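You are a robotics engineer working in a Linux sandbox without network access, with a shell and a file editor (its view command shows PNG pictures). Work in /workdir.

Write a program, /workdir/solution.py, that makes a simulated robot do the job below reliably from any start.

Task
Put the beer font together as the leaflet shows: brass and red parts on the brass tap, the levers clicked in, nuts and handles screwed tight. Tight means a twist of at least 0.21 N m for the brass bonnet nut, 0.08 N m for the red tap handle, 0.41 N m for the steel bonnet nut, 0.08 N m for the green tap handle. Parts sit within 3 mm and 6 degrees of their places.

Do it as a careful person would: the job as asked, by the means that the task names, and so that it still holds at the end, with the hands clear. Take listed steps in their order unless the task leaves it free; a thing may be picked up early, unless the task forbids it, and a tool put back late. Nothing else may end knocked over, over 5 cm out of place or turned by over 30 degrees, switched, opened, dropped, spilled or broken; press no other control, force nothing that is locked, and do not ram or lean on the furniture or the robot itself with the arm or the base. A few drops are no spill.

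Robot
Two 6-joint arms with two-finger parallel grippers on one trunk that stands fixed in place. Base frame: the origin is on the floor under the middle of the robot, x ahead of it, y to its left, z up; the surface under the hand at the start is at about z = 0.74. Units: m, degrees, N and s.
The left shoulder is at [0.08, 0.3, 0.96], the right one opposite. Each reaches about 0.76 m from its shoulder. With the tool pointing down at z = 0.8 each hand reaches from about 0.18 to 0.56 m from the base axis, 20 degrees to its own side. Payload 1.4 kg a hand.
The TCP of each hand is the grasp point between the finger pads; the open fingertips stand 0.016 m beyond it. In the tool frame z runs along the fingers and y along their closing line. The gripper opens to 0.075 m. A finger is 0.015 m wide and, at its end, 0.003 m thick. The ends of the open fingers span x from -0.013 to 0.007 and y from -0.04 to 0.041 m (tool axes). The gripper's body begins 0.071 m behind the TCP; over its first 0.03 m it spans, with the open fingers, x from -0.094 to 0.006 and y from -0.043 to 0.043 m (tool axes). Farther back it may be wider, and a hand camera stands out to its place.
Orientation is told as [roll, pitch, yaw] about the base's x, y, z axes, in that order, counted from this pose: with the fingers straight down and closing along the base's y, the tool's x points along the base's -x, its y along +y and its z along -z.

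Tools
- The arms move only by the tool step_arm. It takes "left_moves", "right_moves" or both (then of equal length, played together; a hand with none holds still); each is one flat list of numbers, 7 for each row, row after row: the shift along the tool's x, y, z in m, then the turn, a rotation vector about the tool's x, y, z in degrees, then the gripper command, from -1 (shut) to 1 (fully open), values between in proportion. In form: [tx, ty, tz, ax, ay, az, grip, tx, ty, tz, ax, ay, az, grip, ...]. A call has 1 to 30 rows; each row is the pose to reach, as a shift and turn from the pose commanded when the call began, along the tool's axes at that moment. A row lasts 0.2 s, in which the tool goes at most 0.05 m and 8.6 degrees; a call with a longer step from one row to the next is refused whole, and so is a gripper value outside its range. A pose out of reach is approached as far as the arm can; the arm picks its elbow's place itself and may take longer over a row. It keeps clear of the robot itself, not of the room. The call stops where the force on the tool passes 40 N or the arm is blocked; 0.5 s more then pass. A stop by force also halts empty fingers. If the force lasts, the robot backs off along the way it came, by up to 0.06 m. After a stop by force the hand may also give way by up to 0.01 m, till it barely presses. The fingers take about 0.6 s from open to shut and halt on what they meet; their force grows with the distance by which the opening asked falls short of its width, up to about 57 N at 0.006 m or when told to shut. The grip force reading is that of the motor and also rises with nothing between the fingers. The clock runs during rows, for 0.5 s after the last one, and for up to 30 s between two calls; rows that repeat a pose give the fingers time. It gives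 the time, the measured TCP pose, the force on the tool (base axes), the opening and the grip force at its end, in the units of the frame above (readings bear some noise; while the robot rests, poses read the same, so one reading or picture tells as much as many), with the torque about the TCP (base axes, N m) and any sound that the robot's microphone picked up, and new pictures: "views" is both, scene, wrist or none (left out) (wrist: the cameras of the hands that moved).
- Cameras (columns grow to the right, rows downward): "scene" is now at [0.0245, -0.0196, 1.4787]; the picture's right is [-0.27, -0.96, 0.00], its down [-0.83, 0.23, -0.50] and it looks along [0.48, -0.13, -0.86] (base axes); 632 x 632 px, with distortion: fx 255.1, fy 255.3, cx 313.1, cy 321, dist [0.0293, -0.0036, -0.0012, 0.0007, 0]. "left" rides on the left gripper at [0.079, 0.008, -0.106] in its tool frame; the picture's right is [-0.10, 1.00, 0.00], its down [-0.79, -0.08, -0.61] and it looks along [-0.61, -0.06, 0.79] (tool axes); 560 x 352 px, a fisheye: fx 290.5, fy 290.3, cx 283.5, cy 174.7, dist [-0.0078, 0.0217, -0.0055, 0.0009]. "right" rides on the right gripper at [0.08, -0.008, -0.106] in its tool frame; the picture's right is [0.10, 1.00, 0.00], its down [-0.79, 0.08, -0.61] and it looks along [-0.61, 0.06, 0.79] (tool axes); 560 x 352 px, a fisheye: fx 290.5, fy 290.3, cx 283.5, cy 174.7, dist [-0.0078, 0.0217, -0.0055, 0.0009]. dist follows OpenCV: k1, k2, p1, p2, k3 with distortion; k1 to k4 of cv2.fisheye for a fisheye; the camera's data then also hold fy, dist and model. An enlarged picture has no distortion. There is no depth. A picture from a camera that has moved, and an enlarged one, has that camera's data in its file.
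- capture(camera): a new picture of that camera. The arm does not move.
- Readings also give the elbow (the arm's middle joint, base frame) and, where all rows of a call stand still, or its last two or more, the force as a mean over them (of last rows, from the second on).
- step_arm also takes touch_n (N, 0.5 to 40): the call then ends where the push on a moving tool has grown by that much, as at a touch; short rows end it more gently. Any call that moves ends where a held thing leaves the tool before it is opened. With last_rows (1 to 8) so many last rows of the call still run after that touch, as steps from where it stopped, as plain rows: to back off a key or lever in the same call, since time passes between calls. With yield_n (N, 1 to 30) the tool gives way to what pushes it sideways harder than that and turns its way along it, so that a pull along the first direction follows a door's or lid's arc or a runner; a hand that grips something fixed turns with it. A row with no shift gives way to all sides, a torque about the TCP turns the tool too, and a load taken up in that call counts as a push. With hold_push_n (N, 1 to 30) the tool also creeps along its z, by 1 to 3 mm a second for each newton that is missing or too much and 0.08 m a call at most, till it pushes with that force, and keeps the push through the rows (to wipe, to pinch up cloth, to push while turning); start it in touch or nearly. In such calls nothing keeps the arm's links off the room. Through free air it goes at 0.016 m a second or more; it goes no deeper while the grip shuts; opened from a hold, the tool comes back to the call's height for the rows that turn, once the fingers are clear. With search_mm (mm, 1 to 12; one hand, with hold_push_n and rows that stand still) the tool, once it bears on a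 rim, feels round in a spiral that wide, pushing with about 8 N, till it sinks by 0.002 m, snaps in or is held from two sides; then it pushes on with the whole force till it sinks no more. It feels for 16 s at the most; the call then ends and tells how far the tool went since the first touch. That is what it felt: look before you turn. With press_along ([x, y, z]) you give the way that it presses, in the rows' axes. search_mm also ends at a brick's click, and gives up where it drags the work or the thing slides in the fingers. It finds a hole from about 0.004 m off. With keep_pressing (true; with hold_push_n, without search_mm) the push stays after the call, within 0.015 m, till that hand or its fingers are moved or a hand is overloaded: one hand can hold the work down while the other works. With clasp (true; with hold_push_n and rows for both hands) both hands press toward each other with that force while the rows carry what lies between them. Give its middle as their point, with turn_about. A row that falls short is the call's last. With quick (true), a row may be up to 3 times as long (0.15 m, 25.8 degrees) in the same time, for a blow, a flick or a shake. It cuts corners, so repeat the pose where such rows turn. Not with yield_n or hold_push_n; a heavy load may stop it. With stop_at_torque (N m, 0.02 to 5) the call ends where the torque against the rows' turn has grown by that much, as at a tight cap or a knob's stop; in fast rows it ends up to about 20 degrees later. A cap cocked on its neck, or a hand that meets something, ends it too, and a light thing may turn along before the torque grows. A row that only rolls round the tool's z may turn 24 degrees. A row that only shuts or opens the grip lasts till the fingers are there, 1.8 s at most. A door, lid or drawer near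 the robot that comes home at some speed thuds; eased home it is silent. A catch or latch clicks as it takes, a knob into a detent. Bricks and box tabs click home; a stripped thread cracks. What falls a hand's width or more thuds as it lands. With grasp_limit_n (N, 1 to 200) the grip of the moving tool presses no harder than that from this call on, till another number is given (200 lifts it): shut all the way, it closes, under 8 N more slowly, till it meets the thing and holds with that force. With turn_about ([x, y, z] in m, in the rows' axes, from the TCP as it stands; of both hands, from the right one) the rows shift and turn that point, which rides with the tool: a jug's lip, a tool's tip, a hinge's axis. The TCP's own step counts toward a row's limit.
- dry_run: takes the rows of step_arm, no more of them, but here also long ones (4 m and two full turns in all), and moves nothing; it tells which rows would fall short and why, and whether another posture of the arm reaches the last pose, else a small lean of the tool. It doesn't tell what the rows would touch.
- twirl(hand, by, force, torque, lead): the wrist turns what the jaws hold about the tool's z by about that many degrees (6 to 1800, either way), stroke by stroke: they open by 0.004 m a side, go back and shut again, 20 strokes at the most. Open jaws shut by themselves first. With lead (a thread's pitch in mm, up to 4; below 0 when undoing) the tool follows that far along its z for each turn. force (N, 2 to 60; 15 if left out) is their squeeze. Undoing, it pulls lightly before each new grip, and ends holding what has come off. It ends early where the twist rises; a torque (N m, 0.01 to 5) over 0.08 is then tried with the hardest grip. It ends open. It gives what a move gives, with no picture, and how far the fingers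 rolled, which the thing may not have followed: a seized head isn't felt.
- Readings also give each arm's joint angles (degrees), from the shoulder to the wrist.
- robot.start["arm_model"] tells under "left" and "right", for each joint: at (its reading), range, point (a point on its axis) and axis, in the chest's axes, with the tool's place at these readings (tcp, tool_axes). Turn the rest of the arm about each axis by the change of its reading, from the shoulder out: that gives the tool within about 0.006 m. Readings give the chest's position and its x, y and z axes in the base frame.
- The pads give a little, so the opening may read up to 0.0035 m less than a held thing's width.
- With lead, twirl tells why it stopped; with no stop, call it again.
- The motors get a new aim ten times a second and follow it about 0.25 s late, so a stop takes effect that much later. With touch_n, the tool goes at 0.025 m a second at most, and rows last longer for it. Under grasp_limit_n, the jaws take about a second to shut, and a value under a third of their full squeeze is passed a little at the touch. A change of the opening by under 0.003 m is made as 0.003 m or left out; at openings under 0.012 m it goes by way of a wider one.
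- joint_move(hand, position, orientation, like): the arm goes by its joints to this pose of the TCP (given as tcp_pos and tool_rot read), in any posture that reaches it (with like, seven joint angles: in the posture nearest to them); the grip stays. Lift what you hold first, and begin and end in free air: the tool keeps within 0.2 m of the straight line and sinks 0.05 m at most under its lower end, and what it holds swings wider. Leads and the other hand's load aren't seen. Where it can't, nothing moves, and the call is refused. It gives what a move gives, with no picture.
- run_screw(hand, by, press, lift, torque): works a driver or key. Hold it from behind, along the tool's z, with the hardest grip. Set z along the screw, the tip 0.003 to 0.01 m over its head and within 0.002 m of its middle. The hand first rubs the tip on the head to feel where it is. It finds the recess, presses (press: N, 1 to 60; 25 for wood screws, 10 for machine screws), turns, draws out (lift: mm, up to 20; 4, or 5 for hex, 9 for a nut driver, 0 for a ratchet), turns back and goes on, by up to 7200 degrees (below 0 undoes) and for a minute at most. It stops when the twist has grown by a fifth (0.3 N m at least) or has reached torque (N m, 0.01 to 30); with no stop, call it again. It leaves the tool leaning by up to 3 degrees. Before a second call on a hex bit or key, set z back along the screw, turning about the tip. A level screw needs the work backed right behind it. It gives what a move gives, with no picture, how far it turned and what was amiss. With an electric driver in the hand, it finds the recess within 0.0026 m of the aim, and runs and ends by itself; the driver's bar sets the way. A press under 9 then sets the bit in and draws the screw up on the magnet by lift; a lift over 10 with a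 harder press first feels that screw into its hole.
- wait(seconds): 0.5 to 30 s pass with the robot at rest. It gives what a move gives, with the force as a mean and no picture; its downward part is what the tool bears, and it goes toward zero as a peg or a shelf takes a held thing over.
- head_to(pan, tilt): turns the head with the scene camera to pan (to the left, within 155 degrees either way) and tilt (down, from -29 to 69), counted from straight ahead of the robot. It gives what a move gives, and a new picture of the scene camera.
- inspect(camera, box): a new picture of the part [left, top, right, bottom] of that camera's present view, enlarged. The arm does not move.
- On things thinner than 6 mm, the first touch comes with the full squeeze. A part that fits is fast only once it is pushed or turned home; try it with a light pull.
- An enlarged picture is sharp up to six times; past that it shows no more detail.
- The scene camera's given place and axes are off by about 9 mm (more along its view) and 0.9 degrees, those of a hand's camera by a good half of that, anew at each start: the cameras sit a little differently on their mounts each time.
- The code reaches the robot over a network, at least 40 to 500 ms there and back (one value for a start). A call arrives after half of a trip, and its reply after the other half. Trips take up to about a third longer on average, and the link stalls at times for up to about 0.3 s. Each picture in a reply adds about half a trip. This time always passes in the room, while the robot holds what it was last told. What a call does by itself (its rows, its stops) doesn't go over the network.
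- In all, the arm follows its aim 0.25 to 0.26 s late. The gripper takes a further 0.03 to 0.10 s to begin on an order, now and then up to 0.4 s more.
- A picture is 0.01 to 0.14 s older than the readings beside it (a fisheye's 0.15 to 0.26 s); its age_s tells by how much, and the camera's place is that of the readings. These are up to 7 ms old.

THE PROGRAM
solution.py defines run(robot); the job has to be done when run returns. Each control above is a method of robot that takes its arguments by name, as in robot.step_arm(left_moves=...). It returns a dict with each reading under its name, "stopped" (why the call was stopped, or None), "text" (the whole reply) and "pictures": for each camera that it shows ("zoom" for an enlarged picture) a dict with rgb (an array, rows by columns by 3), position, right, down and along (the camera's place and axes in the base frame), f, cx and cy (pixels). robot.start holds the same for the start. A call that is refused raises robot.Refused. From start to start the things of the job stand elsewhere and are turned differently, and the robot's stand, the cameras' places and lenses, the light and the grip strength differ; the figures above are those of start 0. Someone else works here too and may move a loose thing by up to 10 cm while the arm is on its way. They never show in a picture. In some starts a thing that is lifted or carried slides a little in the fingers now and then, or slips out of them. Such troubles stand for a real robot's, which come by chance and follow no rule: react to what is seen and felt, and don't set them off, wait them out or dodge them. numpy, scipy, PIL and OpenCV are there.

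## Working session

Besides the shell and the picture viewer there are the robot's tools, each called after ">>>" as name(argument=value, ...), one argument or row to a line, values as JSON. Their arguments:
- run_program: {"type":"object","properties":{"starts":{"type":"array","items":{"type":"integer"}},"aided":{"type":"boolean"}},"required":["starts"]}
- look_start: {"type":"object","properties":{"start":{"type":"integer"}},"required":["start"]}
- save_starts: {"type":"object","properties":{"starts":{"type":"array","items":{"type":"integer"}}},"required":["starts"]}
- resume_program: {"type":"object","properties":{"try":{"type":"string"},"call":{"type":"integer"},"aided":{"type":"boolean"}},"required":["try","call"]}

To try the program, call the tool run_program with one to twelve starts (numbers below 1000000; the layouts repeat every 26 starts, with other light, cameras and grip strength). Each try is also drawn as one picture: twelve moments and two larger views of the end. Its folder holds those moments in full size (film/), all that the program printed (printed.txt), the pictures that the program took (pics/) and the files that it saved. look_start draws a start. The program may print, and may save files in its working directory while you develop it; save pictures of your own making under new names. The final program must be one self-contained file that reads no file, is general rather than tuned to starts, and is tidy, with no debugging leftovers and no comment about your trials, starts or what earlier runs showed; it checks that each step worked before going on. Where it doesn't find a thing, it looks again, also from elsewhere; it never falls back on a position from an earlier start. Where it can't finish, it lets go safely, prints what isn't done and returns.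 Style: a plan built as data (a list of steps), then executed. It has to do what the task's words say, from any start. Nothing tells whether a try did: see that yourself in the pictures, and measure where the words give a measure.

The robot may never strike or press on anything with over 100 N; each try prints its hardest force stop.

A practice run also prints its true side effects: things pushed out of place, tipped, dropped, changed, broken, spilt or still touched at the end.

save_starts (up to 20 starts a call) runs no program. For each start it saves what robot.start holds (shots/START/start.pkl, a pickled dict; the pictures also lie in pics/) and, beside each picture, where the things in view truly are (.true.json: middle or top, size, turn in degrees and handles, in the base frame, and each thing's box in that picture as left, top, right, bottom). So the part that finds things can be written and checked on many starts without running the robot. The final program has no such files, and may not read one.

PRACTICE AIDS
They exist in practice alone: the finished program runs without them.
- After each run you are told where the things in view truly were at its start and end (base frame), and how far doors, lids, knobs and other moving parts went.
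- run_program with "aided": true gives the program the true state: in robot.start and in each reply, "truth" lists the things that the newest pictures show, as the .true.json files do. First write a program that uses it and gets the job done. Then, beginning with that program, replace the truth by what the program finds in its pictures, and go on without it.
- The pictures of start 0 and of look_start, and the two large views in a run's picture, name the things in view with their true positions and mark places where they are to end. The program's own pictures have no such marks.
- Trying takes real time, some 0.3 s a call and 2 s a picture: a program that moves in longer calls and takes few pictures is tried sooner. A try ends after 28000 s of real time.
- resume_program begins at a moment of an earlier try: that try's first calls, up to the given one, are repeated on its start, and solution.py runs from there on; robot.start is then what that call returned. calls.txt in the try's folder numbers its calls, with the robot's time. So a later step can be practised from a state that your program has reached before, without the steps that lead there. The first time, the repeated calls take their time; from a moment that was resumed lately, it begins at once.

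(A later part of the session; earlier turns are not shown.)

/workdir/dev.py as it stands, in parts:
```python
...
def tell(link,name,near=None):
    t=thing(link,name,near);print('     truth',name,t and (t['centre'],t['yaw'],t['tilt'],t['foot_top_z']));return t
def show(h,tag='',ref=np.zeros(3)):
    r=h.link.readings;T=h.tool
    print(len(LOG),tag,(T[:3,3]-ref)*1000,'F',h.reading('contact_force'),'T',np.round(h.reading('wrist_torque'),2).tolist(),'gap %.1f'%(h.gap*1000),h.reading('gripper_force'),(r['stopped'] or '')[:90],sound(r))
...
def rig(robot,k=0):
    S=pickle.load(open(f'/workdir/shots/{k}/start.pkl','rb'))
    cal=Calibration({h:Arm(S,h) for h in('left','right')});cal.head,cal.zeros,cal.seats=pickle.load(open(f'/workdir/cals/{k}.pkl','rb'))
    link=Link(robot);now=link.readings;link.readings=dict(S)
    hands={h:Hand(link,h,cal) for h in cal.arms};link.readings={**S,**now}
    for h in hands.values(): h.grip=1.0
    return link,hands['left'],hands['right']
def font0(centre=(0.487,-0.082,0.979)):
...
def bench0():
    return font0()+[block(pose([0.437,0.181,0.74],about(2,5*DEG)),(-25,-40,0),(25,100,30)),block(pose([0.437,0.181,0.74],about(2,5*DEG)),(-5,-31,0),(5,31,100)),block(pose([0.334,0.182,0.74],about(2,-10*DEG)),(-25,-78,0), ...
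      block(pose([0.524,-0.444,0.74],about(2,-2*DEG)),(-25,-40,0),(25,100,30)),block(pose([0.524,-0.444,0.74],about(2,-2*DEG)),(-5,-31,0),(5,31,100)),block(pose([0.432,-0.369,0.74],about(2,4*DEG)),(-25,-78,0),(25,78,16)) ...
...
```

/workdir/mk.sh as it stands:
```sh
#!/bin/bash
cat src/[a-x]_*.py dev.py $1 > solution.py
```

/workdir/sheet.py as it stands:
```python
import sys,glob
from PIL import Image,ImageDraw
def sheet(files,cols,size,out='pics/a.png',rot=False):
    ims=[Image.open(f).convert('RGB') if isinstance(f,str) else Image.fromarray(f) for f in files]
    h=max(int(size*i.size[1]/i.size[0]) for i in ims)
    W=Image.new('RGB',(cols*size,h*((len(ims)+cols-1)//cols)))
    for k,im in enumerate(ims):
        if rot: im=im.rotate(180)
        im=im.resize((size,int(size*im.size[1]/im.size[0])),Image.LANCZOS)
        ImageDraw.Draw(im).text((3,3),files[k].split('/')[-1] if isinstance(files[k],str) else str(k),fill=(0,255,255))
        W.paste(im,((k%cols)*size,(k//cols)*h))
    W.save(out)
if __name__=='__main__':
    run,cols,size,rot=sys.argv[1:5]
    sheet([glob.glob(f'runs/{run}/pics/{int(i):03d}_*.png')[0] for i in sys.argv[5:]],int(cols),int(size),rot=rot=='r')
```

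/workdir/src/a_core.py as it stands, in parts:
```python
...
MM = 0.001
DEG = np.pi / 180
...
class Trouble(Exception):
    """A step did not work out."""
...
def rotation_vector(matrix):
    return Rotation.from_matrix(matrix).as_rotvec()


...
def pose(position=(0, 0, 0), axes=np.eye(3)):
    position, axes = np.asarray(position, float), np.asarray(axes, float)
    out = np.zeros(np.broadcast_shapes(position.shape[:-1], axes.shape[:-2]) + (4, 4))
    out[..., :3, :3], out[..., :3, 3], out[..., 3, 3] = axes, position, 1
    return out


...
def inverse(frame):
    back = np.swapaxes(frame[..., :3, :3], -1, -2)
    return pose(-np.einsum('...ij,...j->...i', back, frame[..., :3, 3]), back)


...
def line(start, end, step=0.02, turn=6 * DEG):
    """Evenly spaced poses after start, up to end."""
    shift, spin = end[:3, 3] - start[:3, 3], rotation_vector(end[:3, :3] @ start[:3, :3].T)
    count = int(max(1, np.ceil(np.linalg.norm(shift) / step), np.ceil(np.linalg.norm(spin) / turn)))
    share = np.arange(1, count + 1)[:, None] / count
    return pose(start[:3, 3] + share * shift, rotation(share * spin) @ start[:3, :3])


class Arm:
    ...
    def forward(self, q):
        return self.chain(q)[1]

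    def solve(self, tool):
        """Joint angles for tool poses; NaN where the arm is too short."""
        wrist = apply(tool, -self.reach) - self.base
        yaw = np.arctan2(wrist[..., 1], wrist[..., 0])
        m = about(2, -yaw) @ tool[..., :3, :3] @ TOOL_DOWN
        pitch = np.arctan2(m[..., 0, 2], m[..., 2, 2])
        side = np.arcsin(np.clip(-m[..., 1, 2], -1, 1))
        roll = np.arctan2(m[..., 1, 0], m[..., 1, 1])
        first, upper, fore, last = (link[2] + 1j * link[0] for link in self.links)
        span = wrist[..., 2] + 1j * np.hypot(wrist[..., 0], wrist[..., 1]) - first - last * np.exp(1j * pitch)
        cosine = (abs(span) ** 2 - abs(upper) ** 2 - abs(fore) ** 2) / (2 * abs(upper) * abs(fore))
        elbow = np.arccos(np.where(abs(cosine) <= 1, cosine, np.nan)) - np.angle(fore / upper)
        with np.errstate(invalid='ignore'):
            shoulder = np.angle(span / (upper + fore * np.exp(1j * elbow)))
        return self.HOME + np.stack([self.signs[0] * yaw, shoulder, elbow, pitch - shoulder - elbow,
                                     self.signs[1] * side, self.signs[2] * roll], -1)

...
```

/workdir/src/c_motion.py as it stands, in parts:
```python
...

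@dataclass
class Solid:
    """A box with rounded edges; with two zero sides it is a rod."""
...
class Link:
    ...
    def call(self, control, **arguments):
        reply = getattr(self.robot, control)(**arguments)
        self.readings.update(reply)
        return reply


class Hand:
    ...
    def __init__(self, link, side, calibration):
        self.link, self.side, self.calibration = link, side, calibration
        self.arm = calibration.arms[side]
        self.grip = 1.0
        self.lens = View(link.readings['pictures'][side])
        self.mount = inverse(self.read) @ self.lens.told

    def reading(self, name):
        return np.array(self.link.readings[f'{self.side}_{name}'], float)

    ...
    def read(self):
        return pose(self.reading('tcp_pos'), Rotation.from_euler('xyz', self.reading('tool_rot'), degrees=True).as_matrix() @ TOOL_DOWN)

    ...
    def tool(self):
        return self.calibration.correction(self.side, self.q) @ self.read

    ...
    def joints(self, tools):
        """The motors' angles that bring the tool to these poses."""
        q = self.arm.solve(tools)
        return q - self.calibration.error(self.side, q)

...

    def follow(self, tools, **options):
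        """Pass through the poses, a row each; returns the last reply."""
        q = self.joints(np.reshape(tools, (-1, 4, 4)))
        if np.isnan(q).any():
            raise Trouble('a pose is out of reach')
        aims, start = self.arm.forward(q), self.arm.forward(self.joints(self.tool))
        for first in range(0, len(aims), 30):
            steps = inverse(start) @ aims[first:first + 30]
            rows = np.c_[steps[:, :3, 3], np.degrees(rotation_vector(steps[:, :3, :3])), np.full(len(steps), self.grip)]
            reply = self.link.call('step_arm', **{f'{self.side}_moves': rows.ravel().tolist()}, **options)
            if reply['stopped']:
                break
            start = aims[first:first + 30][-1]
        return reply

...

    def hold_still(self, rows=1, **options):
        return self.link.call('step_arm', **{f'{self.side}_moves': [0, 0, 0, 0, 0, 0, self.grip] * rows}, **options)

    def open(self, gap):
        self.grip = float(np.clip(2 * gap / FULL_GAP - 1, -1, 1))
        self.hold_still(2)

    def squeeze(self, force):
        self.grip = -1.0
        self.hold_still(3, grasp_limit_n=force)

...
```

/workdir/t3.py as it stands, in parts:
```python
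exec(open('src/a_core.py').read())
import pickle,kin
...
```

```bash
cd /workdir && python3 - <<'E'
s=open('src/c_motion.py').read()
a=s.index("    def follow(self"); b=s.index("    def hold_still(self")
s=s[:a]+'''    def follow(self, tools, push=None, **options):
        """Aim at the poses in turn, a row each. A push (force and torque, for all or for each) is
        made by aiming as far beyond the pose as the soft joints will give."""
        q = self.joints(np.reshape(tools, (-1, 4, 4)))
        if np.isnan(q).any():
            raise Trouble('a pose is out of reach')
        if push is not None:
            q = q + np.einsum('nij,ni->nj', self.arm.jacobian(q), np.broadcast_to(push, q.shape)) / STIFFNESS
        return self.send(self.arm.forward(q), **options)

    def send(self, aims, **options):
        """Pass through aims that are given in the motors' own terms; returns the last reply."""
        aims = np.concatenate([line(a, b, 0.045, 8.2 * DEG) for a, b in zip([self.aim, *aims], aims)])
        for first in range(0, len(aims), 30):
            steps = inverse(self.aim) @ aims[first:first + 30]
            rows = np.c_[steps[:, :3, 3], np.degrees(rotation_vector(steps[:, :3, :3])), np.full(len(steps), self.grip)]
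            reply = self.link.call('step_arm', **{f'{self.side}_moves': rows.ravel().tolist()}, **options)
            self.aim = self.read if reply['stopped'] else aims[first:first + 30][-1]
            if reply['stopped']:
                break
        return reply

    def move(self, goal, step=0.02, **options):
        return self.follow(line(self.tool, goal, step), **options)

    def nudge(self, goal, step=0.02, **options):
        """Move the aim by as much as the tool is off a goal, which makes up for sag and friction."""
        q = self.arm.solve(self.aim) + self.joints(goal) - self.joints(self.tool)
        if np.isnan(q).any():
            raise Trouble('a pose is out of reach')
        return self.send(line(self.aim, self.arm.forward(q), step), **options)

    def settle(self, goal, within=1 * MM, tries=3):
        for _ in range(tries):
            miss = inverse(self.tool) @ goal
            if np.linalg.norm(miss[:3, 3]) < within and np.linalg.norm(rotation_vector(miss[:3, :3])) < 1 * DEG:
                break
            if self.nudge(goal)['stopped']:
                raise Trouble('the hand met something')

'''+s[b:]
s=s.replace("        self.grip = 1.0\n","        self.grip, self.aim = 1.0, self.read\n")
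s=s.replace("@dataclass\nclass Solid","STIFFNESS = np.array([80, 80, 80, 10, 10, 10])\n\n\n@dataclass\nclass Solid")
open('src/c_motion.py','w').write(s)
s=open('src/a_core.py').read()
s=s.replace('''    def solve(self, tool):''','''    def jacobian(self, q):
        """How the tool shifts and turns with each joint, for each of some postures."""
        here, there = self.forward(q)[:, None], self.forward(q[:, None] + 1e-5 * np.eye(6))
        spin = (there @ inverse(here))[..., [2, 0, 1], [1, 2, 0]]
        return np.swapaxes(np.concatenate([(there - here)[..., :3, 3], spin], -1), 1, 2) / 1e-5

    def solve(self, tool):''')
open('src/a_core.py','w').write(s)
s=open('dev.py').read()
s=s.replace("    for h in hands.values(): h.grip=1.0\n","    for h in hands.values(): h.grip=1.0 if h.gap>0.07 else 2*h.gap/0.075-1 if h.reading('gripper_force')<3 else -1;h.aim=h.read\n")
open('dev.py','w').write(s)
E
cat > e7.py <<'E'
def main(robot):
    link,L,R=rig(robot);S=bench0();h=R
    N=pose([0.485,-0.143,0.98])
    h.squeeze(40);show(h,'grip',N[:3,3]);T=h.tool
    for f in (3,6,9,12,16,20,24):
        r=h.follow([T]*4,push=[0,0,-f,0,0,0]);show(h,f'push {f}',N[:3,3]);tell(link,'steel tap lever')
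        q=h.arm.solve(h.read);print('     dq',(q-h.arm.solve(h.aim))/DEG,'tau',np.round(h.arm.jacobian(q[None])[0].T@np.r_[h.reading('contact_force'),h.reading('wrist_torque')],2).tolist())
    h.follow([T]);show(h,'relax',N[:3,3]);tell(link,'steel tap lever')
    h.follow([T]*3,push=[0,0,3,0,0,0]);show(h,'pull',N[:3,3]);tell(link,'steel tap lever')
    h.follow([T]);h.open(0.03);h.move(h.tool@pose([0,0,-0.03]));tell(link,'steel tap lever')
E
./mk.sh e7.py
```

```text
(no output)
```

>>> resume_program(
  try="013_start0",
  call=41,
  aided=true,
)

```text
start 0: the program ran to its end; ended at 63 s after 13 calls; force stops 1, the hardest at 41 N; side effects: none; picture: runs/014_start0/film.png
truly, at the start (base frame, m): white bearing ring middle [0.328, 0.184, 0.767], turned 79.0 degrees; brass collar middle [0.313, 0.025, 0.745], turned 40.0 degrees; red beer badge middle [0.432, 0.171, 0.797], turned -86.0 degrees; white bearing ring middle [0.42, -0.368, 0.767], turned 93.0 degrees; steel collar middle [0.272, -0.469, 0.745], turned -36.0 degrees; green beer badge middle [0.509, -0.449, 0.797], turned -93.0 degrees; brass tap lever middle [0.538, 0.062, 0.746], turned 10.0 degrees; brass bonnet nut middle [0.346, 0.3, 0.749], turned -43.0 degrees; red tap handle middle [0.535, 0.22, 0.752], turned 13.0 degrees; steel tap lever middle [0.326, -0.475, 0.746], turned -112.0 degrees; steel bonnet nut middle [0.305, -0.027, 0.749], turned -13.0 degrees; green tap handle middle [0.355, -0.199, 0.752], turned -176.0 degrees; steel parts holder middle [0.42, -0.373, 0.757], turned -87.0 degrees; red badge holder middle [0.43, 0.2, 0.755], turned -86.0 degrees; brass parts holder middle [0.327, 0.179, 0.757], turned -101.0 degrees; green badge holder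 middle [0.511, -0.419, 0.755], turned -93.0 degrees
truly, at the end (base frame, m): white bearing ring middle [0.328, 0.184, 0.767], turned 79.0 degrees; brass collar middle [0.313, 0.025, 0.745], turned 40.0 degrees; red beer badge middle [0.432, 0.171, 0.797], turned -86.0 degrees; white bearing ring middle [0.42, -0.368, 0.767], turned 93.0 degrees; steel collar middle [0.272, -0.469, 0.745], turned -36.0 degrees; brass tap lever middle [0.538, 0.062, 0.746], turned 10.0 degrees; brass bonnet nut middle [0.346, 0.3, 0.749], turned -43.0 degrees; red tap handle middle [0.535, 0.22, 0.752], turned 13.0 degrees; steel tap lever middle [0.478, -0.152, 0.985], turned -125.0 degrees; steel bonnet nut middle [0.305, -0.027, 0.749], turned -13.0 degrees; green tap handle middle [0.355, -0.199, 0.752], turned -176.0 degrees; folded teal t-shirt middle [0.207, 0.601, 0.79], turned -90.0 degrees; folded teal t-shirt middle [0.206, 0.596, 0.77], turned -89.0 degrees; folded teal t-shirt middle [0.211, 0.602, 0.75], turned -91.0 degrees; steel parts holder middle [0.42, -0.373, 0.757], turned -87.0 degrees; leaflet middle [0.624, -0.435, 0.888], turned -90.0 degrees
5 0.  5.6] T [0.02, -0.02, 0.0] gap 7.7 44.0  
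     truth steel tap lever ([0.478, -0.152, 0.986], -125.0, 1, [0.959, 1.013])
     dq [ 0.1 -0.4 -0.5 -4.4  0.  -0. ] tau [-0.07, -2.31, -2.18, -1.16, 0.04, -0.01]
3 push 6 [-4.3 -9.8  6.3] F [3.3 2.  9.8] T [0.11, 0.11, 0.01] gap 7.7 44.1  heard: snap
     truth steel tap lever ([0.478, -0.152, 0.985], -125.0, 0, [0.958, 1.012])
     dq [ 0.2 -1.1 -0.5 -8.4  0.9  0.3] tau [0.39, -3.86, -4.29, -2.03, 0.09, 0.13]
4 push 9 [ -5.6 -10.    2.1] F [ 2.2  1.4 16.1] T [0.15, 0.18, -0.03] gap 7.7 44.4  
     truth steel tap lever ([0.478, -0.152, 0.985], -125.0, 0, [0.958, 1.012])
     dq [  0.1  -1.2  -0.8 -13.1   0.5   0.6] tau [0.25, -6.38, -6.15, -3.15, 0.05, 0.24]
5 push 12 [ -6.  -10.1  -3.2] F [ 6.5  4.3 20.2] T [0.19, 0.17, 0.04] gap 7.7 44.2  
     truth steel tap lever ([0.478, -0.152, 0.985], -125.0, 0, [0.958, 1.012])
     dq [  0.3  -1.6  -1.2 -16.8   1.1   0.7] tau [0.92, -8.05, -8.73, -4.24, 0.09, 0.24]
6 push 16 [ -5.7 -11.7   3.4] F [0.3 1.1 2.6] T [0.0, 0.07, 0.02] gap 7.9 32.4 stopped in row 4 (right hand): the arm was blocked; the commanded pose is now the measured stops so far: 1
     truth steel tap lever ([0.478, -0.152, 0.985], -125.0, 0, [0.958, 1.012])
     dq [0. 0. 0. 0. 0. 0.] tau [0.44, -0.99, -0.95, -0.48, -0.12, 0.08]
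7 push 20 [ -7.9 -13.    1.6] F [-3.2 -1.7  4. ] T [0.07, 0.15, 0.0] gap 7.7 31.9 stopped in row 7 (right hand): the arm was blocked (hand on something outside); the comman stops so far: 2
     truth steel tap lever ([0.478, -0.152, 0.986], -125.0, 1, [0.958, 1.013])
     dq [0. 0. 0. 0. 0. 0.] tau [-0.27, -1.51, -0.43, -0.52, -0.16, 0.2]
8 push 24 [-10.8 -16.1   2.3] F [5.7 5.8 0.4] T [0.12, -0.02, -0.06] gap 7.7 31.4 stopped in row 5 (right hand): the force on the tool passed its limit at 41 N (the reading stops so far: 3, the hardest at 41 N
     truth steel tap lever ([0.478, -0.152, 0.985], -125.0, 0, [0.958, 1.012])
     dq [0. 0. 0. 0. 0. 0.] tau [1.57, -0.13, -1.72, -0.41, -0.05, 0.11]
9 relax [ -7.3 -10.8   2.5] F [-20.4 -17.1   5.3] T [-0.01, -0.23, -0.08] gap 7.7 32.1  stops so far: 3, the hardest at 41 N
     truth steel tap lever ([0.478, -0.152, 0.985], -125.0, 0, [0.958, 1.012])
10 pull [ -6.7 -10.1   4.5] F [-25.4 -20.1  -1.7] T [-0.12, -0.25, -0.03] gap 7.7 32.1  stops so far: 3, the hardest at 41 N
     truth steel tap lever ([0.478, -0.152, 0.985], -125.0, 0, [0.958, 1.012])
     truth steel tap lever ([0.478, -0.152, 0.985], -125.0, 0, [0.958, 1.012])
```

```bash
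cd /workdir && head -c 1500 runs/014_start0/printed.txt
```

```text
1 grip [-2.9 -9.2 12.2] F [-0.6  0.6 -0.4] T [-0.04, -0.02, 0.0] gap 7.7 44.4  
2 push 3 [-3.1 -8.8 10.1] F [0.5 0.  5.6] T [0.02, -0.02, 0.0] gap 7.7 44.0  
     truth steel tap lever ([0.478, -0.152, 0.986], -125.0, 1, [0.959, 1.013])
     dq [ 0.1 -0.4 -0.5 -4.4  0.  -0. ] tau [-0.07, -2.31, -2.18, -1.16, 0.04, -0.01]
3 push 6 [-4.3 -9.8  6.3] F [3.3 2.  9.8] T [0.11, 0.11, 0.01] gap 7.7 44.1  heard: snap
     truth steel tap lever ([0.478, -0.152, 0.985], -125.0, 0, [0.958, 1.012])
     dq [ 0.2 -1.1 -0.5 -8.4  0.9  0.3] tau [0.39, -3.86, -4.29, -2.03, 0.09, 0.13]
4 push 9 [ -5.6 -10.    2.1] F [ 2.2  1.4 16.1] T [0.15, 0.18, -0.03] gap 7.7 44.4  
     truth steel tap lever ([0.478, -0.152, 0.985], -125.0, 0, [0.958, 1.012])
     dq [  0.1  -1.2  -0.8 -13.1   0.5   0.6] tau [0.25, -6.38, -6.15, -3.15, 0.05, 0.24]
5 push 12 [ -6.  -10.1  -3.2] F [ 6.5  4.3 20.2] T [0.19, 0.17, 0.04] gap 7.7 44.2  
     truth steel tap lever ([0.478, -0.152, 0.985], -125.0, 0, [0.958, 1.012])
     dq [  0.3  -1.6  -1.2 -16.8   1.1   0.7] tau [0.92, -8.05, -8.73, -4.24, 0.09, 0.24]
6 push 16 [ -5.7 -11.7   3.4] F [0.3 1.1 2.6] T [0.0, 0.07, 0.02] gap 7.9 32.4 stopped in row 4 (right hand): the arm was blocked; the commanded pose is now the measured stops so far: 1
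     truth steel tap lever ([0.478, -0.152, 0.985], -125.0, 0, [0.958, 1.012])
     dq [0. 0. 0. 0. 0. 0.] tau [0.44, -0.99, -0.95, -0.48, -0.12, 0.08]
7 push 20 [ -7.9 -13.    1.6] F [-3.2 -1.7  4. ] T [0.07, 0.15, 0.0] gap 7.7 31
```

```bash
cd /workdir; ls; wc -l src/*.py dev.py off.py; cat mk.sh; cat src/a_core.py
```

```text
cal0.pkl
cal0.py
cal008.pkl
cal1.py
cal1_1.pkl
cal1_2.pkl
cal1_3.pkl
cal1_4.pkl
cal1_5.pkl
cal1_6.pkl
cal2.py
cals
dev.py
devlib.py
e1.py
e2.py
e3.py
e4.py
e5.py
e6.py
e7.py
geo.py
kin.py
mk.sh
off.py
ortho.py
pics
runs
sheet.py
shots
solution.py
src
start0
t1.py
t2.py
t3.py
t4.py
t5.py
t6.py
t7.py
t8.py
t9.py
truecam.py
  243 src/a_core.py
  157 src/b_calib.py
  269 src/c_motion.py
  145 src/d_vision.py
   19 src/e_models.py
   71 dev.py
   64 off.py
  968 total
#!/bin/bash
cat src/[a-x]_*.py dev.py $1 > solution.py
"""Assemble a two-tap beer font with two arms.

The robot maps the bench with its head camera, calibrates both arms against that map, and then works
through PLAN. Lengths are in metres and angles in radians unless a name says otherwise. A pose is a
4 x 4 matrix in the base frame.
"""
import itertools
from dataclasses import dataclass, field

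import cv2
import numpy as np
from scipy import ndimage
from scipy.optimize import least_squares
from scipy.spatial import ConvexHull
from scipy.spatial.transform import Rotation

MM = 0.001
DEG = np.pi / 180
TABLE = 0.74
UP = np.array([0.0, 0.0, 1.0])
TOOL_DOWN = np.diag([-1.0, 1.0, -1.0])
FULL_GAP = 0.075


class Trouble(Exception):
    """A step did not work out."""


# ---------------------------------------------------------------------------------------------- geometry

def unit(v):
    v = np.asarray(v, float)
    return v / np.maximum(np.linalg.norm(v, axis=-1, keepdims=True), 1e-12)


def wrap(angle):
    return (angle + np.pi) % (2 * np.pi) - np.pi


def rotation(vector):
    return Rotation.from_rotvec(np.array(vector, float)).as_matrix()


def rotation_vector(matrix):
    return Rotation.from_matrix(matrix).as_rotvec()


def about(axis, angle):
    """Rotation matrices about the coordinate axis 0, 1 or 2, for any array of angles."""
    angle = np.asarray(angle, float)
    i, j = (axis + 1) % 3, (axis + 2) % 3
    out = np.zeros(angle.shape + (3, 3))
    out[..., axis, axis] = 1
    out[..., i, i] = out[..., j, j] = np.cos(angle)
    out[..., j, i] = np.sin(angle)
    out[..., i, j] = -np.sin(angle)
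    return out


def pose(position=(0, 0, 0), axes=np.eye(3)):
    position, axes = np.asarray(position, float), np.asarray(axes, float)
    out = np.zeros(np.broadcast_shapes(position.shape[:-1], axes.shape[:-2]) + (4, 4))
    out[..., :3, :3], out[..., :3, 3], out[..., 3, 3] = axes, position, 1
    return out


def small_pose(six):
    return pose(six[:3], rotation(six[3:]))


def inverse(frame):
    back = np.swapaxes(frame[..., :3, :3], -1, -2)
    return pose(-np.einsum('...ij,...j->...i', back, frame[..., :3, 3]), back)


def apply(frame, points):
    """Points (n x 3, or one) carried by one pose or by each of many."""
    points = np.asarray(points, float)
    if points.ndim == 1:
        return frame[..., :3, :3] @ points + frame[..., :3, 3]
    return points @ np.swapaxes(frame[..., :3, :3], -1, -2) + frame[..., None, :3, 3]


def shifted(frame, shift):
    return pose(frame[..., :3, 3] + shift, frame[..., :3, :3])


def turned(frame, centre, matrix):
    return pose(centre + np.einsum('...ij,...j->...i', matrix, frame[..., :3, 3] - centre), matrix @ frame[..., :3, :3])


def along(position, axis):
    """A pose whose z axis is the given one."""
    axis = unit(axis)
    side = unit(np.cross(UP if abs(axis[2]) < 0.7 else [1, 0, 0], axis))
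    return pose(position, np.array([np.cross(side, axis), side, axis]).T)


def tool_axes(heading, lean):
    """The fingers lean from straight down toward the heading; they close along a level line."""
    return about(2, heading) @ about(1, -np.asarray(lean)) @ TOOL_DOWN


def line(start, end, step=0.02, turn=6 * DEG):
    """Evenly spaced poses after start, up to end."""
    shift, spin = end[:3, 3] - start[:3, 3], rotation_vector(end[:3, :3] @ start[:3, :3].T)
    count = int(max(1, np.ceil(np.linalg.norm(shift) / step), np.ceil(np.linalg.norm(spin) / turn)))
    share = np.arange(1, count + 1)[:, None] / count
    return pose(start[:3, 3] + share * shift, rotation(share * spin) @ start[:3, :3])


class Arm:
    """Closed-form kinematics: a turning base, three parallel pitch joints and a two-joint wrist."""
    JOINTS = [0, 1, 3, 4, 5, 6]
    HOME = np.radians([0, 0, 90, 90, 90, 0])

    def __init__(self, start, side):
        model = start['arm_model'][side]
        at = np.radians(model['at'])[self.JOINTS]
        axes = unit(np.array(model['axis'])[self.JOINTS])
        points = np.array(model['point'])[self.JOINTS] + np.round(start['chest position'], 3)
        self.limits = np.radians(model['range'])[self.JOINTS]
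        frame, home_points, home_axes = np.eye(4), [], []
        for point, axis, change in zip(points, axes, self.HOME - at):
            home_points.append(apply(frame, point))
            home_axes.append(frame[:3, :3] @ axis)
            frame = frame @ turned(np.eye(4), point, rotation(axis * change))
        base, shoulder, elbow, knuckle, side_joint, roll_joint = home_points
        wrist = np.array([roll_joint[0], base[1], side_joint[2]])
        flat = np.array([1, 0, 1])
        self.signs = np.sign([home_axes[0][2], home_axes[4][0], home_axes[5][2]])
        self.base = base
        self.links = [(b - a) * flat for a, b in zip((base, shoulder, elbow, knuckle), (shoulder, elbow, knuckle, wrist))]
        self.reach = TOOL_DOWN.T @ ((apply(frame, np.array(model['tcp']) + np.round(start['chest position'], 3)) - wrist) * flat)

    def chain(self, q):
        """The places of shoulder, elbow, knuckle and wrist, and the pose of the tool."""
        d = np.asarray(q) - self.HOME
        yaw = about(2, self.signs[0] * d[..., 0])
        pitch, place, places = 0 * d[..., 0], self.base, []
        for k, link in enumerate(self.links):
            pitch = pitch + (d[..., k] if k else 0)
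            axes = yaw @ about(1, pitch)
            place = place + axes @ link
            places.append(place)
        axes = axes @ about(0, self.signs[1] * d[..., 4]) @ about(2, self.signs[2] * d[..., 5]) @ TOOL_DOWN
        return np.stack(places, -2), pose(place + axes @ self.reach, axes)

    def forward(self, q):
        return self.chain(q)[1]

    def jacobian(self, q):
        """How the tool shifts and turns with each joint, for each of some postures."""
        here, there = self.forward(q)[:, None], self.forward(q[:, None] + 1e-5 * np.eye(6))
        spin = (there @ inverse(here))[..., [2, 0, 1], [1, 2, 0]]
        return np.swapaxes(np.concatenate([(there - here)[..., :3, 3], spin], -1), 1, 2) / 1e-5

    def solve(self, tool):
        """Joint angles for tool poses; NaN where the arm is too short."""
        wrist = apply(tool, -self.reach) - self.base
        yaw = np.arctan2(wrist[..., 1], wrist[..., 0])
        m = about(2, -yaw) @ tool[..., :3, :3] @ TOOL_DOWN
        pitch = np.arctan2(m[..., 0, 2], m[..., 2, 2])
        side = np.arcsin(np.clip(-m[..., 1, 2], -1, 1))
        roll = np.arctan2(m[..., 1, 0], m[..., 1, 1])
        first, upper, fore, last = (link[2] + 1j * link[0] for link in self.links)
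        span = wrist[..., 2] + 1j * np.hypot(wrist[..., 0], wrist[..., 1]) - first - last * np.exp(1j * pitch)
        cosine = (abs(span) ** 2 - abs(upper) ** 2 - abs(fore) ** 2) / (2 * abs(upper) * abs(fore))
        elbow = np.arccos(np.where(abs(cosine) <= 1, cosine, np.nan)) - np.angle(fore / upper)
        with np.errstate(invalid='ignore'):
            shoulder = np.angle(span / (upper + fore * np.exp(1j * elbow)))
        return self.HOME + np.stack([self.signs[0] * yaw, shoulder, elbow, pitch - shoulder - elbow,
                                     self.signs[1] * side, self.signs[2] * roll], -1)

    def slack(self, q):
        """The least angle left to a joint's limit or to a stretched elbow; negative where out of reach."""
        low = self.limits[:, 0].copy()
        low[2] = 22 * DEG
        return np.nan_to_num(np.minimum(q - low, self.limits[:, 1] - q).min(-1), nan=-1)


class View:
    """A picture with its lens and its camera's pose (x right, y down, z along the view)."""

    def __init__(self, picture):
        self.rgb = np.ascontiguousarray(picture['rgb'])
        self.told = pose(picture['position'], Rotation.from_matrix(
            np.array([picture['right'], picture['down'], picture['along']]).T).as_matrix())
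        self.frame = self.told
        self.focal = np.array([picture['f'], picture.get('fy', picture['f'])], float)
        self.centre = np.array([picture['cx'], picture['cy']], float)
        self.model = picture.get('model')
        self.dist = np.array(picture.get('dist', ()), float)
        self.fields, self.screens = {}, []

    @property
    def position(self):
        return self.frame[:3, 3]

    @property
    def size(self):
        return np.array(self.rgb.shape[1::-1])

    def project(self, points, frame=None):
        frame = self.frame if frame is None else frame
        local = (points - frame[:3, 3]) @ frame[:3, :3]
        flat = local[..., :2] / np.maximum(local[..., 2:], 1e-4)
        r2 = (flat ** 2).sum(-1, keepdims=True)
        if self.model == 'fisheye':
            angle = np.arctan(np.sqrt(r2 + 1e-12))
            flat = flat * angle * np.polyval(np.r_[self.dist[::-1], 1], angle ** 2) / np.sqrt(r2 + 1e-12)
        elif self.model:
            k1, k2, p1, p2, k3 = self.dist
            x, y, r2 = flat[..., :1], flat[..., 1:], np.minimum(r2, 4)
            flat = flat * np.polyval([k3, k2, k1, 1], r2) + np.concatenate(
                [2 * p1 * x * y + p2 * (r2 + 2 * x * x), 2 * p2 * x * y + p1 * (r2 + 2 * y * y)], -1)
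        return flat * self.focal + self.centre

    def rays(self, pixels):
        pixels = np.asarray(pixels, float)
        flat = (pixels - self.centre) / self.focal
        if self.model:
            undistort = cv2.fisheye.undistortPoints if self.model == 'fisheye' else cv2.undistortPoints
            flat = undistort(flat.reshape(-1, 1, 2), np.eye(3), self.dist).reshape(pixels.shape)
        return unit(np.concatenate([flat, np.ones_like(flat[..., :1])], -1) @ self.frame[:3, :3].T)

    def on_level(self, pixels, height):
        return at_height(self.position, self.rays(pixels), height)

    def inside(self, pixels, margin=0):
        return ((pixels >= margin) & (pixels <= self.size - 1 - margin)).all(-1)


def at_height(origin, rays, height):
    return origin + rays * (height - origin[2]) / rays[..., 2:]


def sample(image, pixels):
    """Bilinear samples of an image at an array of pixel places."""
    flat = np.clip(pixels, -1e4, 1e4).reshape(-1, 2).astype(np.float32)
    padded = np.resize(flat, (-(-len(flat) // 1024), 1024, 2))
    out = cv2.remap(image, padded, None, cv2.INTER_LINEAR, borderMode=cv2.BORDER_REPLICATE)
    return out.reshape((-1,) + image.shape[2:])[:len(flat)].reshape(pixels.shape[:-1] + image.shape[2:])
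```

```bash
cd /workdir; cat src/c_motion.py
```

```text
# ---------------------------------------------------------------------------------------------- motion

STIFFNESS = np.array([80, 80, 80, 10, 10, 10])


@dataclass
class Solid:
    """A box with rounded edges; with two zero sides it is a rod."""
    frame: np.ndarray
    half: np.ndarray
    radius: float = 0.0

    def distance(self, points):
        over = abs((points - self.frame[:3, 3]) @ self.frame[:3, :3]) - self.half
        return np.linalg.norm(np.maximum(over, 0), axis=-1) + np.minimum(over.max(-1), 0) - self.radius


def block(frame, low, high, radius=0.0):
    """A solid between two corners, given in millimetres in a frame."""
    low, high = np.multiply(low, MM), np.multiply(high, MM)
    return Solid(frame @ pose((low + high) / 2), np.maximum((high - low) / 2 - radius * MM, 0), radius * MM)


def rod(frame, start, end, radius):
    start, end = np.multiply(start, MM), np.multiply(end, MM)
    return Solid(frame @ along((start + end) / 2, end - start), np.array([0, 0, np.linalg.norm(end - start) / 2]), radius * MM)


FINGER = ((16, -5, 2), (10, -12, 4), (3, -18, 6), (-5, -25, 8), (-14, -34, 11), (-25, -45, 17), (-38, -62, 25), (-50, -99, 36), (-67, -99, 36))


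def finger(gap, way, cuts=FINGER):
    """Points in millimetres on one finger, from cuts across it: z, the x of its slanted edge, and its thickness."""
    return [(x, way * (gap / MM / 2 + y), z, 0) for z, back, thick in cuts for x in np.linspace(7, back, 2 + int(-back / 14)) for y in (0, thick)]


def gripper_balls(gap):
    """Rows of x, y, z and radius in the tool's axes that stand for the gripper and its camera."""
    fingers = finger(gap, 1) + finger(gap, -1)
    palm = [(x, y, -80, 13) for x in (-88, -58, -28, -4) for y in (-34, -12, 12, 34)]
    motor = [(-44, 0, z, 32) for z in (-110, -140, -170)]
    camera = [(x, 0, -124, 10) for x in (0, 20, 40, 60)] + [(85, y, -120, 17) for y in (-9, 9)]
    return np.array(fingers + palm + motor + camera) * MM


def screen(balls, margin=0.7 * MM):
    """The faces of the convex hull around some balls, as something that blocks a camera's view."""
    points = balls[:, None, :3] + (balls[:, None, 3:] + margin) * unit(list(itertools.product((-1, 1), repeat=3))) * 1.3
    return ConvexHull(points.reshape(-1, 3)).equations


def screened(screens, points, eye):
    blocked = np.zeros(len(points), bool)
    for faces in screens:
        there, here = points @ faces[:, :3].T + faces[:, 3], faces[:, :3] @ eye + faces[:, 3]
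        share = there / (there - here + 1e-12)
        entry, leave = np.where(there > here, share, 0).max(1), np.where(there < here, share, 1).min(1)
        blocked |= (np.maximum(entry, 0) < np.minimum(leave, 1)) & (here > 0).any()
    return blocked


def least_distance(points, radii, solids):
    """For each set of balls, how far it stays from all solids."""
    least = np.full(points.shape[:-2], 0.1)
    low, high = points.min(-2) - 0.1, points.max(-2) + 0.1
    for solid in solids:
        extent = abs(solid.frame[:3, :3]) @ solid.half + solid.radius
        near = ((solid.frame[:3, 3] + extent > low) & (solid.frame[:3, 3] - extent < high)).all(-1)
        least[near] = np.minimum(least[near], (solid.distance(points[near]) - radii).min(-1))
    return least


class Link:
    """The robot's controls, with the newest of each reading kept."""

    def __init__(self, robot):
        self.robot = robot
        self.readings = dict(robot.start)

    def call(self, control, **arguments):
        reply = getattr(self.robot, control)(**arguments)
        self.readings.update(reply)
        return reply


class Hand:
    """One arm with its gripper and camera. Poses given and returned are true ones, not the motors' readings."""

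    def __init__(self, link, side, calibration):
        self.link, self.side, self.calibration = link, side, calibration
        self.arm = calibration.arms[side]
        self.grip, self.aim = 1.0, self.read
        self.lens = View(link.readings['pictures'][side])
        self.mount = inverse(self.read) @ self.lens.told

    def reading(self, name):
        return np.array(self.link.readings[f'{self.side}_{name}'], float)

    @property
    def q(self):
        return np.radians(self.reading('joint angles'))[Arm.JOINTS]

    @property
    def read(self):
        return pose(self.reading('tcp_pos'), Rotation.from_euler('xyz', self.reading('tool_rot'), degrees=True).as_matrix() @ TOOL_DOWN)

    @property
    def tool(self):
        return self.calibration.correction(self.side, self.q) @ self.read

    @property
    def gap(self):
        return float(self.reading('finger_gap'))

    def joints(self, tools):
        """The motors' angles that bring the tool to these poses."""
        q = self.arm.solve(tools)
        return q - self.calibration.error(self.side, q)

    def tools(self, q):
        return self.arm.forward(q + self.calibration.error(self.side, q))

    def slack(self, tools):
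        return self.arm.slack(self.joints(tools))

    def clearance(self, tools, gap, solids, load=None):
        """How far gripper, forearm and load stay from the solids at each pose."""
        balls = gripper_balls(gap) if load is None else np.r_[gripper_balls(gap), load]
        places = self.arm.chain(np.nan_to_num(self.arm.solve(tools)))[0]
        shares = np.array([[0, 0, 0, 1], [0, 0, 1, 0], [0, 0.25, 0.75, 0], [0, 0.5, 0.5, 0], [0, 1, 0, 0]])
        points = np.concatenate([apply(tools, balls[:, :3]), shares @ places], -2)
        return least_distance(points, np.r_[balls[:, 3], [0.055] * len(shares)], solids)

    def follow(self, tools, push=None, **options):
        """Aim at the poses in turn, a row each. A push (force and torque, for all or for each) is
        made by aiming as far beyond the pose as the soft joints will give."""
        q = self.joints(np.reshape(tools, (-1, 4, 4)))
        if np.isnan(q).any():
            raise Trouble('a pose is out of reach')
        if push is not None:
            q = q + np.einsum('nij,ni->nj', self.arm.jacobian(q), np.broadcast_to(push, q.shape)) / STIFFNESS
        return self.send(self.arm.forward(q), **options)

    def send(self, aims, **options):
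        """Pass through aims that are given in the motors' own terms; returns the last reply."""
        aims = np.concatenate([line(a, b, 0.045, 8.2 * DEG) for a, b in zip([self.aim, *aims], aims)])
        for first in range(0, len(aims), 30):
            steps = inverse(self.aim) @ aims[first:first + 30]
            rows = np.c_[steps[:, :3, 3], np.degrees(rotation_vector(steps[:, :3, :3])), np.full(len(steps), self.grip)]
            reply = self.link.call('step_arm', **{f'{self.side}_moves': rows.ravel().tolist()}, **options)
            self.aim = self.read if reply['stopped'] else aims[first:first + 30][-1]
            if reply['stopped']:
                break
        return reply

    def move(self, goal, step=0.02, **options):
        return self.follow(line(self.tool, goal, step), **options)

    def nudge(self, goal, step=0.02, **options):
        """Move the aim by as much as the tool is off a goal, which makes up for sag and friction."""
        q = self.arm.solve(self.aim) + self.joints(goal) - self.joints(self.tool)
        if np.isnan(q).any():
            raise Trouble('a pose is out of reach')
        return self.send(line(self.aim, self.arm.forward(q), step), **options)

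    def settle(self, goal, within=1 * MM, tries=3):
        for _ in range(tries):
            miss = inverse(self.tool) @ goal
            if np.linalg.norm(miss[:3, 3]) < within and np.linalg.norm(rotation_vector(miss[:3, :3])) < 1 * DEG:
                break
            if self.nudge(goal)['stopped']:
                raise Trouble('the hand met something')

    def hold_still(self, rows=1, **options):
        return self.link.call('step_arm', **{f'{self.side}_moves': [0, 0, 0, 0, 0, 0, self.grip] * rows}, **options)

    def open(self, gap):
        self.grip = float(np.clip(2 * gap / FULL_GAP - 1, -1, 1))
        self.hold_still(2)

    def squeeze(self, force):
        self.grip = -1.0
        self.hold_still(3, grasp_limit_n=force)

    def route(self, goal, gap, solids, load=None, margin=0.015):
        """Poses along a free way to the goal, found by joining random waypoints to both ends; or None."""
        ends = np.array([self.q, self.joints(goal)])
        room = self.clearance(self.tools(ends), gap, solids, load) - 2 * MM

        def between(a, b):
            return np.linspace(a, b, 2 + int(abs(b - a).sum() / (3 * DEG)))

        def free(a, b):
            q = between(a, b)
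            needed = np.minimum(margin, (room + 0.02 * abs(q[:, None] - ends).sum(-1)).min(1))
            return all((self.clearance(self.tools(q[::k]), gap, solids, load) >= needed[::k]).all() for k in (6, 1))

        random, trees = np.random.default_rng(0), [[[ends[0]]], [[ends[1]]]]
        for attempt in range(400):
            spread = min(attempt, 60) * 0.5 * DEG
            via = ends[0] + random.random() * (ends[1] - ends[0]) + spread * (random.normal(size=6) - [0, 0.8, 0.4, 0, 0, 0])
            if attempt and self.arm.slack(via) < 3 * DEG:
                continue
            nearest = [min(tree, key=lambda way: abs(way[-1] - via).sum()) for tree in trees]
            joined = [free(way[-1], via) for way in nearest]
            if all(joined):
                way = nearest[0] + [via] + nearest[1][::-1]
                return thin_out(self.tool, self.tools(np.concatenate([between(a, b) for a, b in zip(way, way[1:])])))
            for tree, way, ok in zip(trees, nearest, joined):
                if ok:
                    tree.append(way + [via])
        return None

    def look(self, point=None, half=0.05):
        """A picture from the hand's camera: all of its view, or what lies within half of a point."""
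        if point is None:
            view = View(self.link.call('capture', camera=self.side)['pictures'][self.side])
        else:
            box = zoom_box(self.lens, self.camera(self.tool), point, half)
            view = View(self.link.call('inspect', camera=self.side, box=box)['pictures']['zoom'])
        view.frame, view.screens = self.camera(self.tool), self.screens(self.tool)[:5]
        return view

    def screens(self, tool):
        """Fingers, palm, wrist and arm as things that block a camera's view."""
        pieces = [finger(self.gap, way, cuts) for way in (1, -1) for cuts in (FINGER[:6], FINGER[5:])]
        pieces += [[(x, y, z, 0) for x in (-99, 7) for y in (-46, 46) for z in (-67, -92)], [(-44, 0, z, 32) for z in (-110, -190)]]
        pieces = [np.c_[apply(tool, piece[:, :3]), piece[:, 3]] for piece in (np.array(piece) * MM for piece in pieces)]
        joints = np.c_[self.arm.chain(self.q + self.calibration.error(self.side, self.q))[0], [0.045] * 4]
        return [screen(piece) for piece in pieces + [joints[k:k + 2] for k in range(3)]]

    def camera(self, tools):
        return tools @ self.mount @ small_pose(self.calibration.seats[self.side])


class Head:
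    """The scene camera, turned to the bench once and left there."""

    def __init__(self, link, calibration):
        self.link, self.calibration = link, calibration
        self.lens = View(link.call('head_to', pan=0, tilt=60)['pictures']['scene'])

    @property
    def frame(self):
        return self.lens.told @ small_pose(self.calibration.head)

    def look(self, point, half):
        view = View(self.link.call('inspect', camera='scene', box=zoom_box(self.lens, self.frame, point, half))['pictures']['zoom'])
        view.frame = self.frame
        return view


def thin_out(start, tools, step=0.04, turn=8 * DEG):
    """As few of the closely spaced poses as a row's limits allow."""
    kept = [start]
    for tool, following in zip(tools, tools[1:]):
        change = inverse(kept[-1]) @ following
        if np.linalg.norm(change[:3, 3]) > step or np.linalg.norm(rotation_vector(change[:3, :3])) > turn:
            kept.append(tool)
    return np.array(kept[1:] + [tools[-1]])


def zoom_box(lens, frame, point, half):
    middle = lens.project(np.asarray(point, float), frame)
    reach = min(lens.focal[0] * half / np.linalg.norm(point - frame[:3, 3]), lens.size.min() / 2 - 1)
    middle = np.clip(middle, reach, lens.size - 1 - reach)
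    return [int(round(v)) for v in (*(middle - reach), *(middle + reach))]
```

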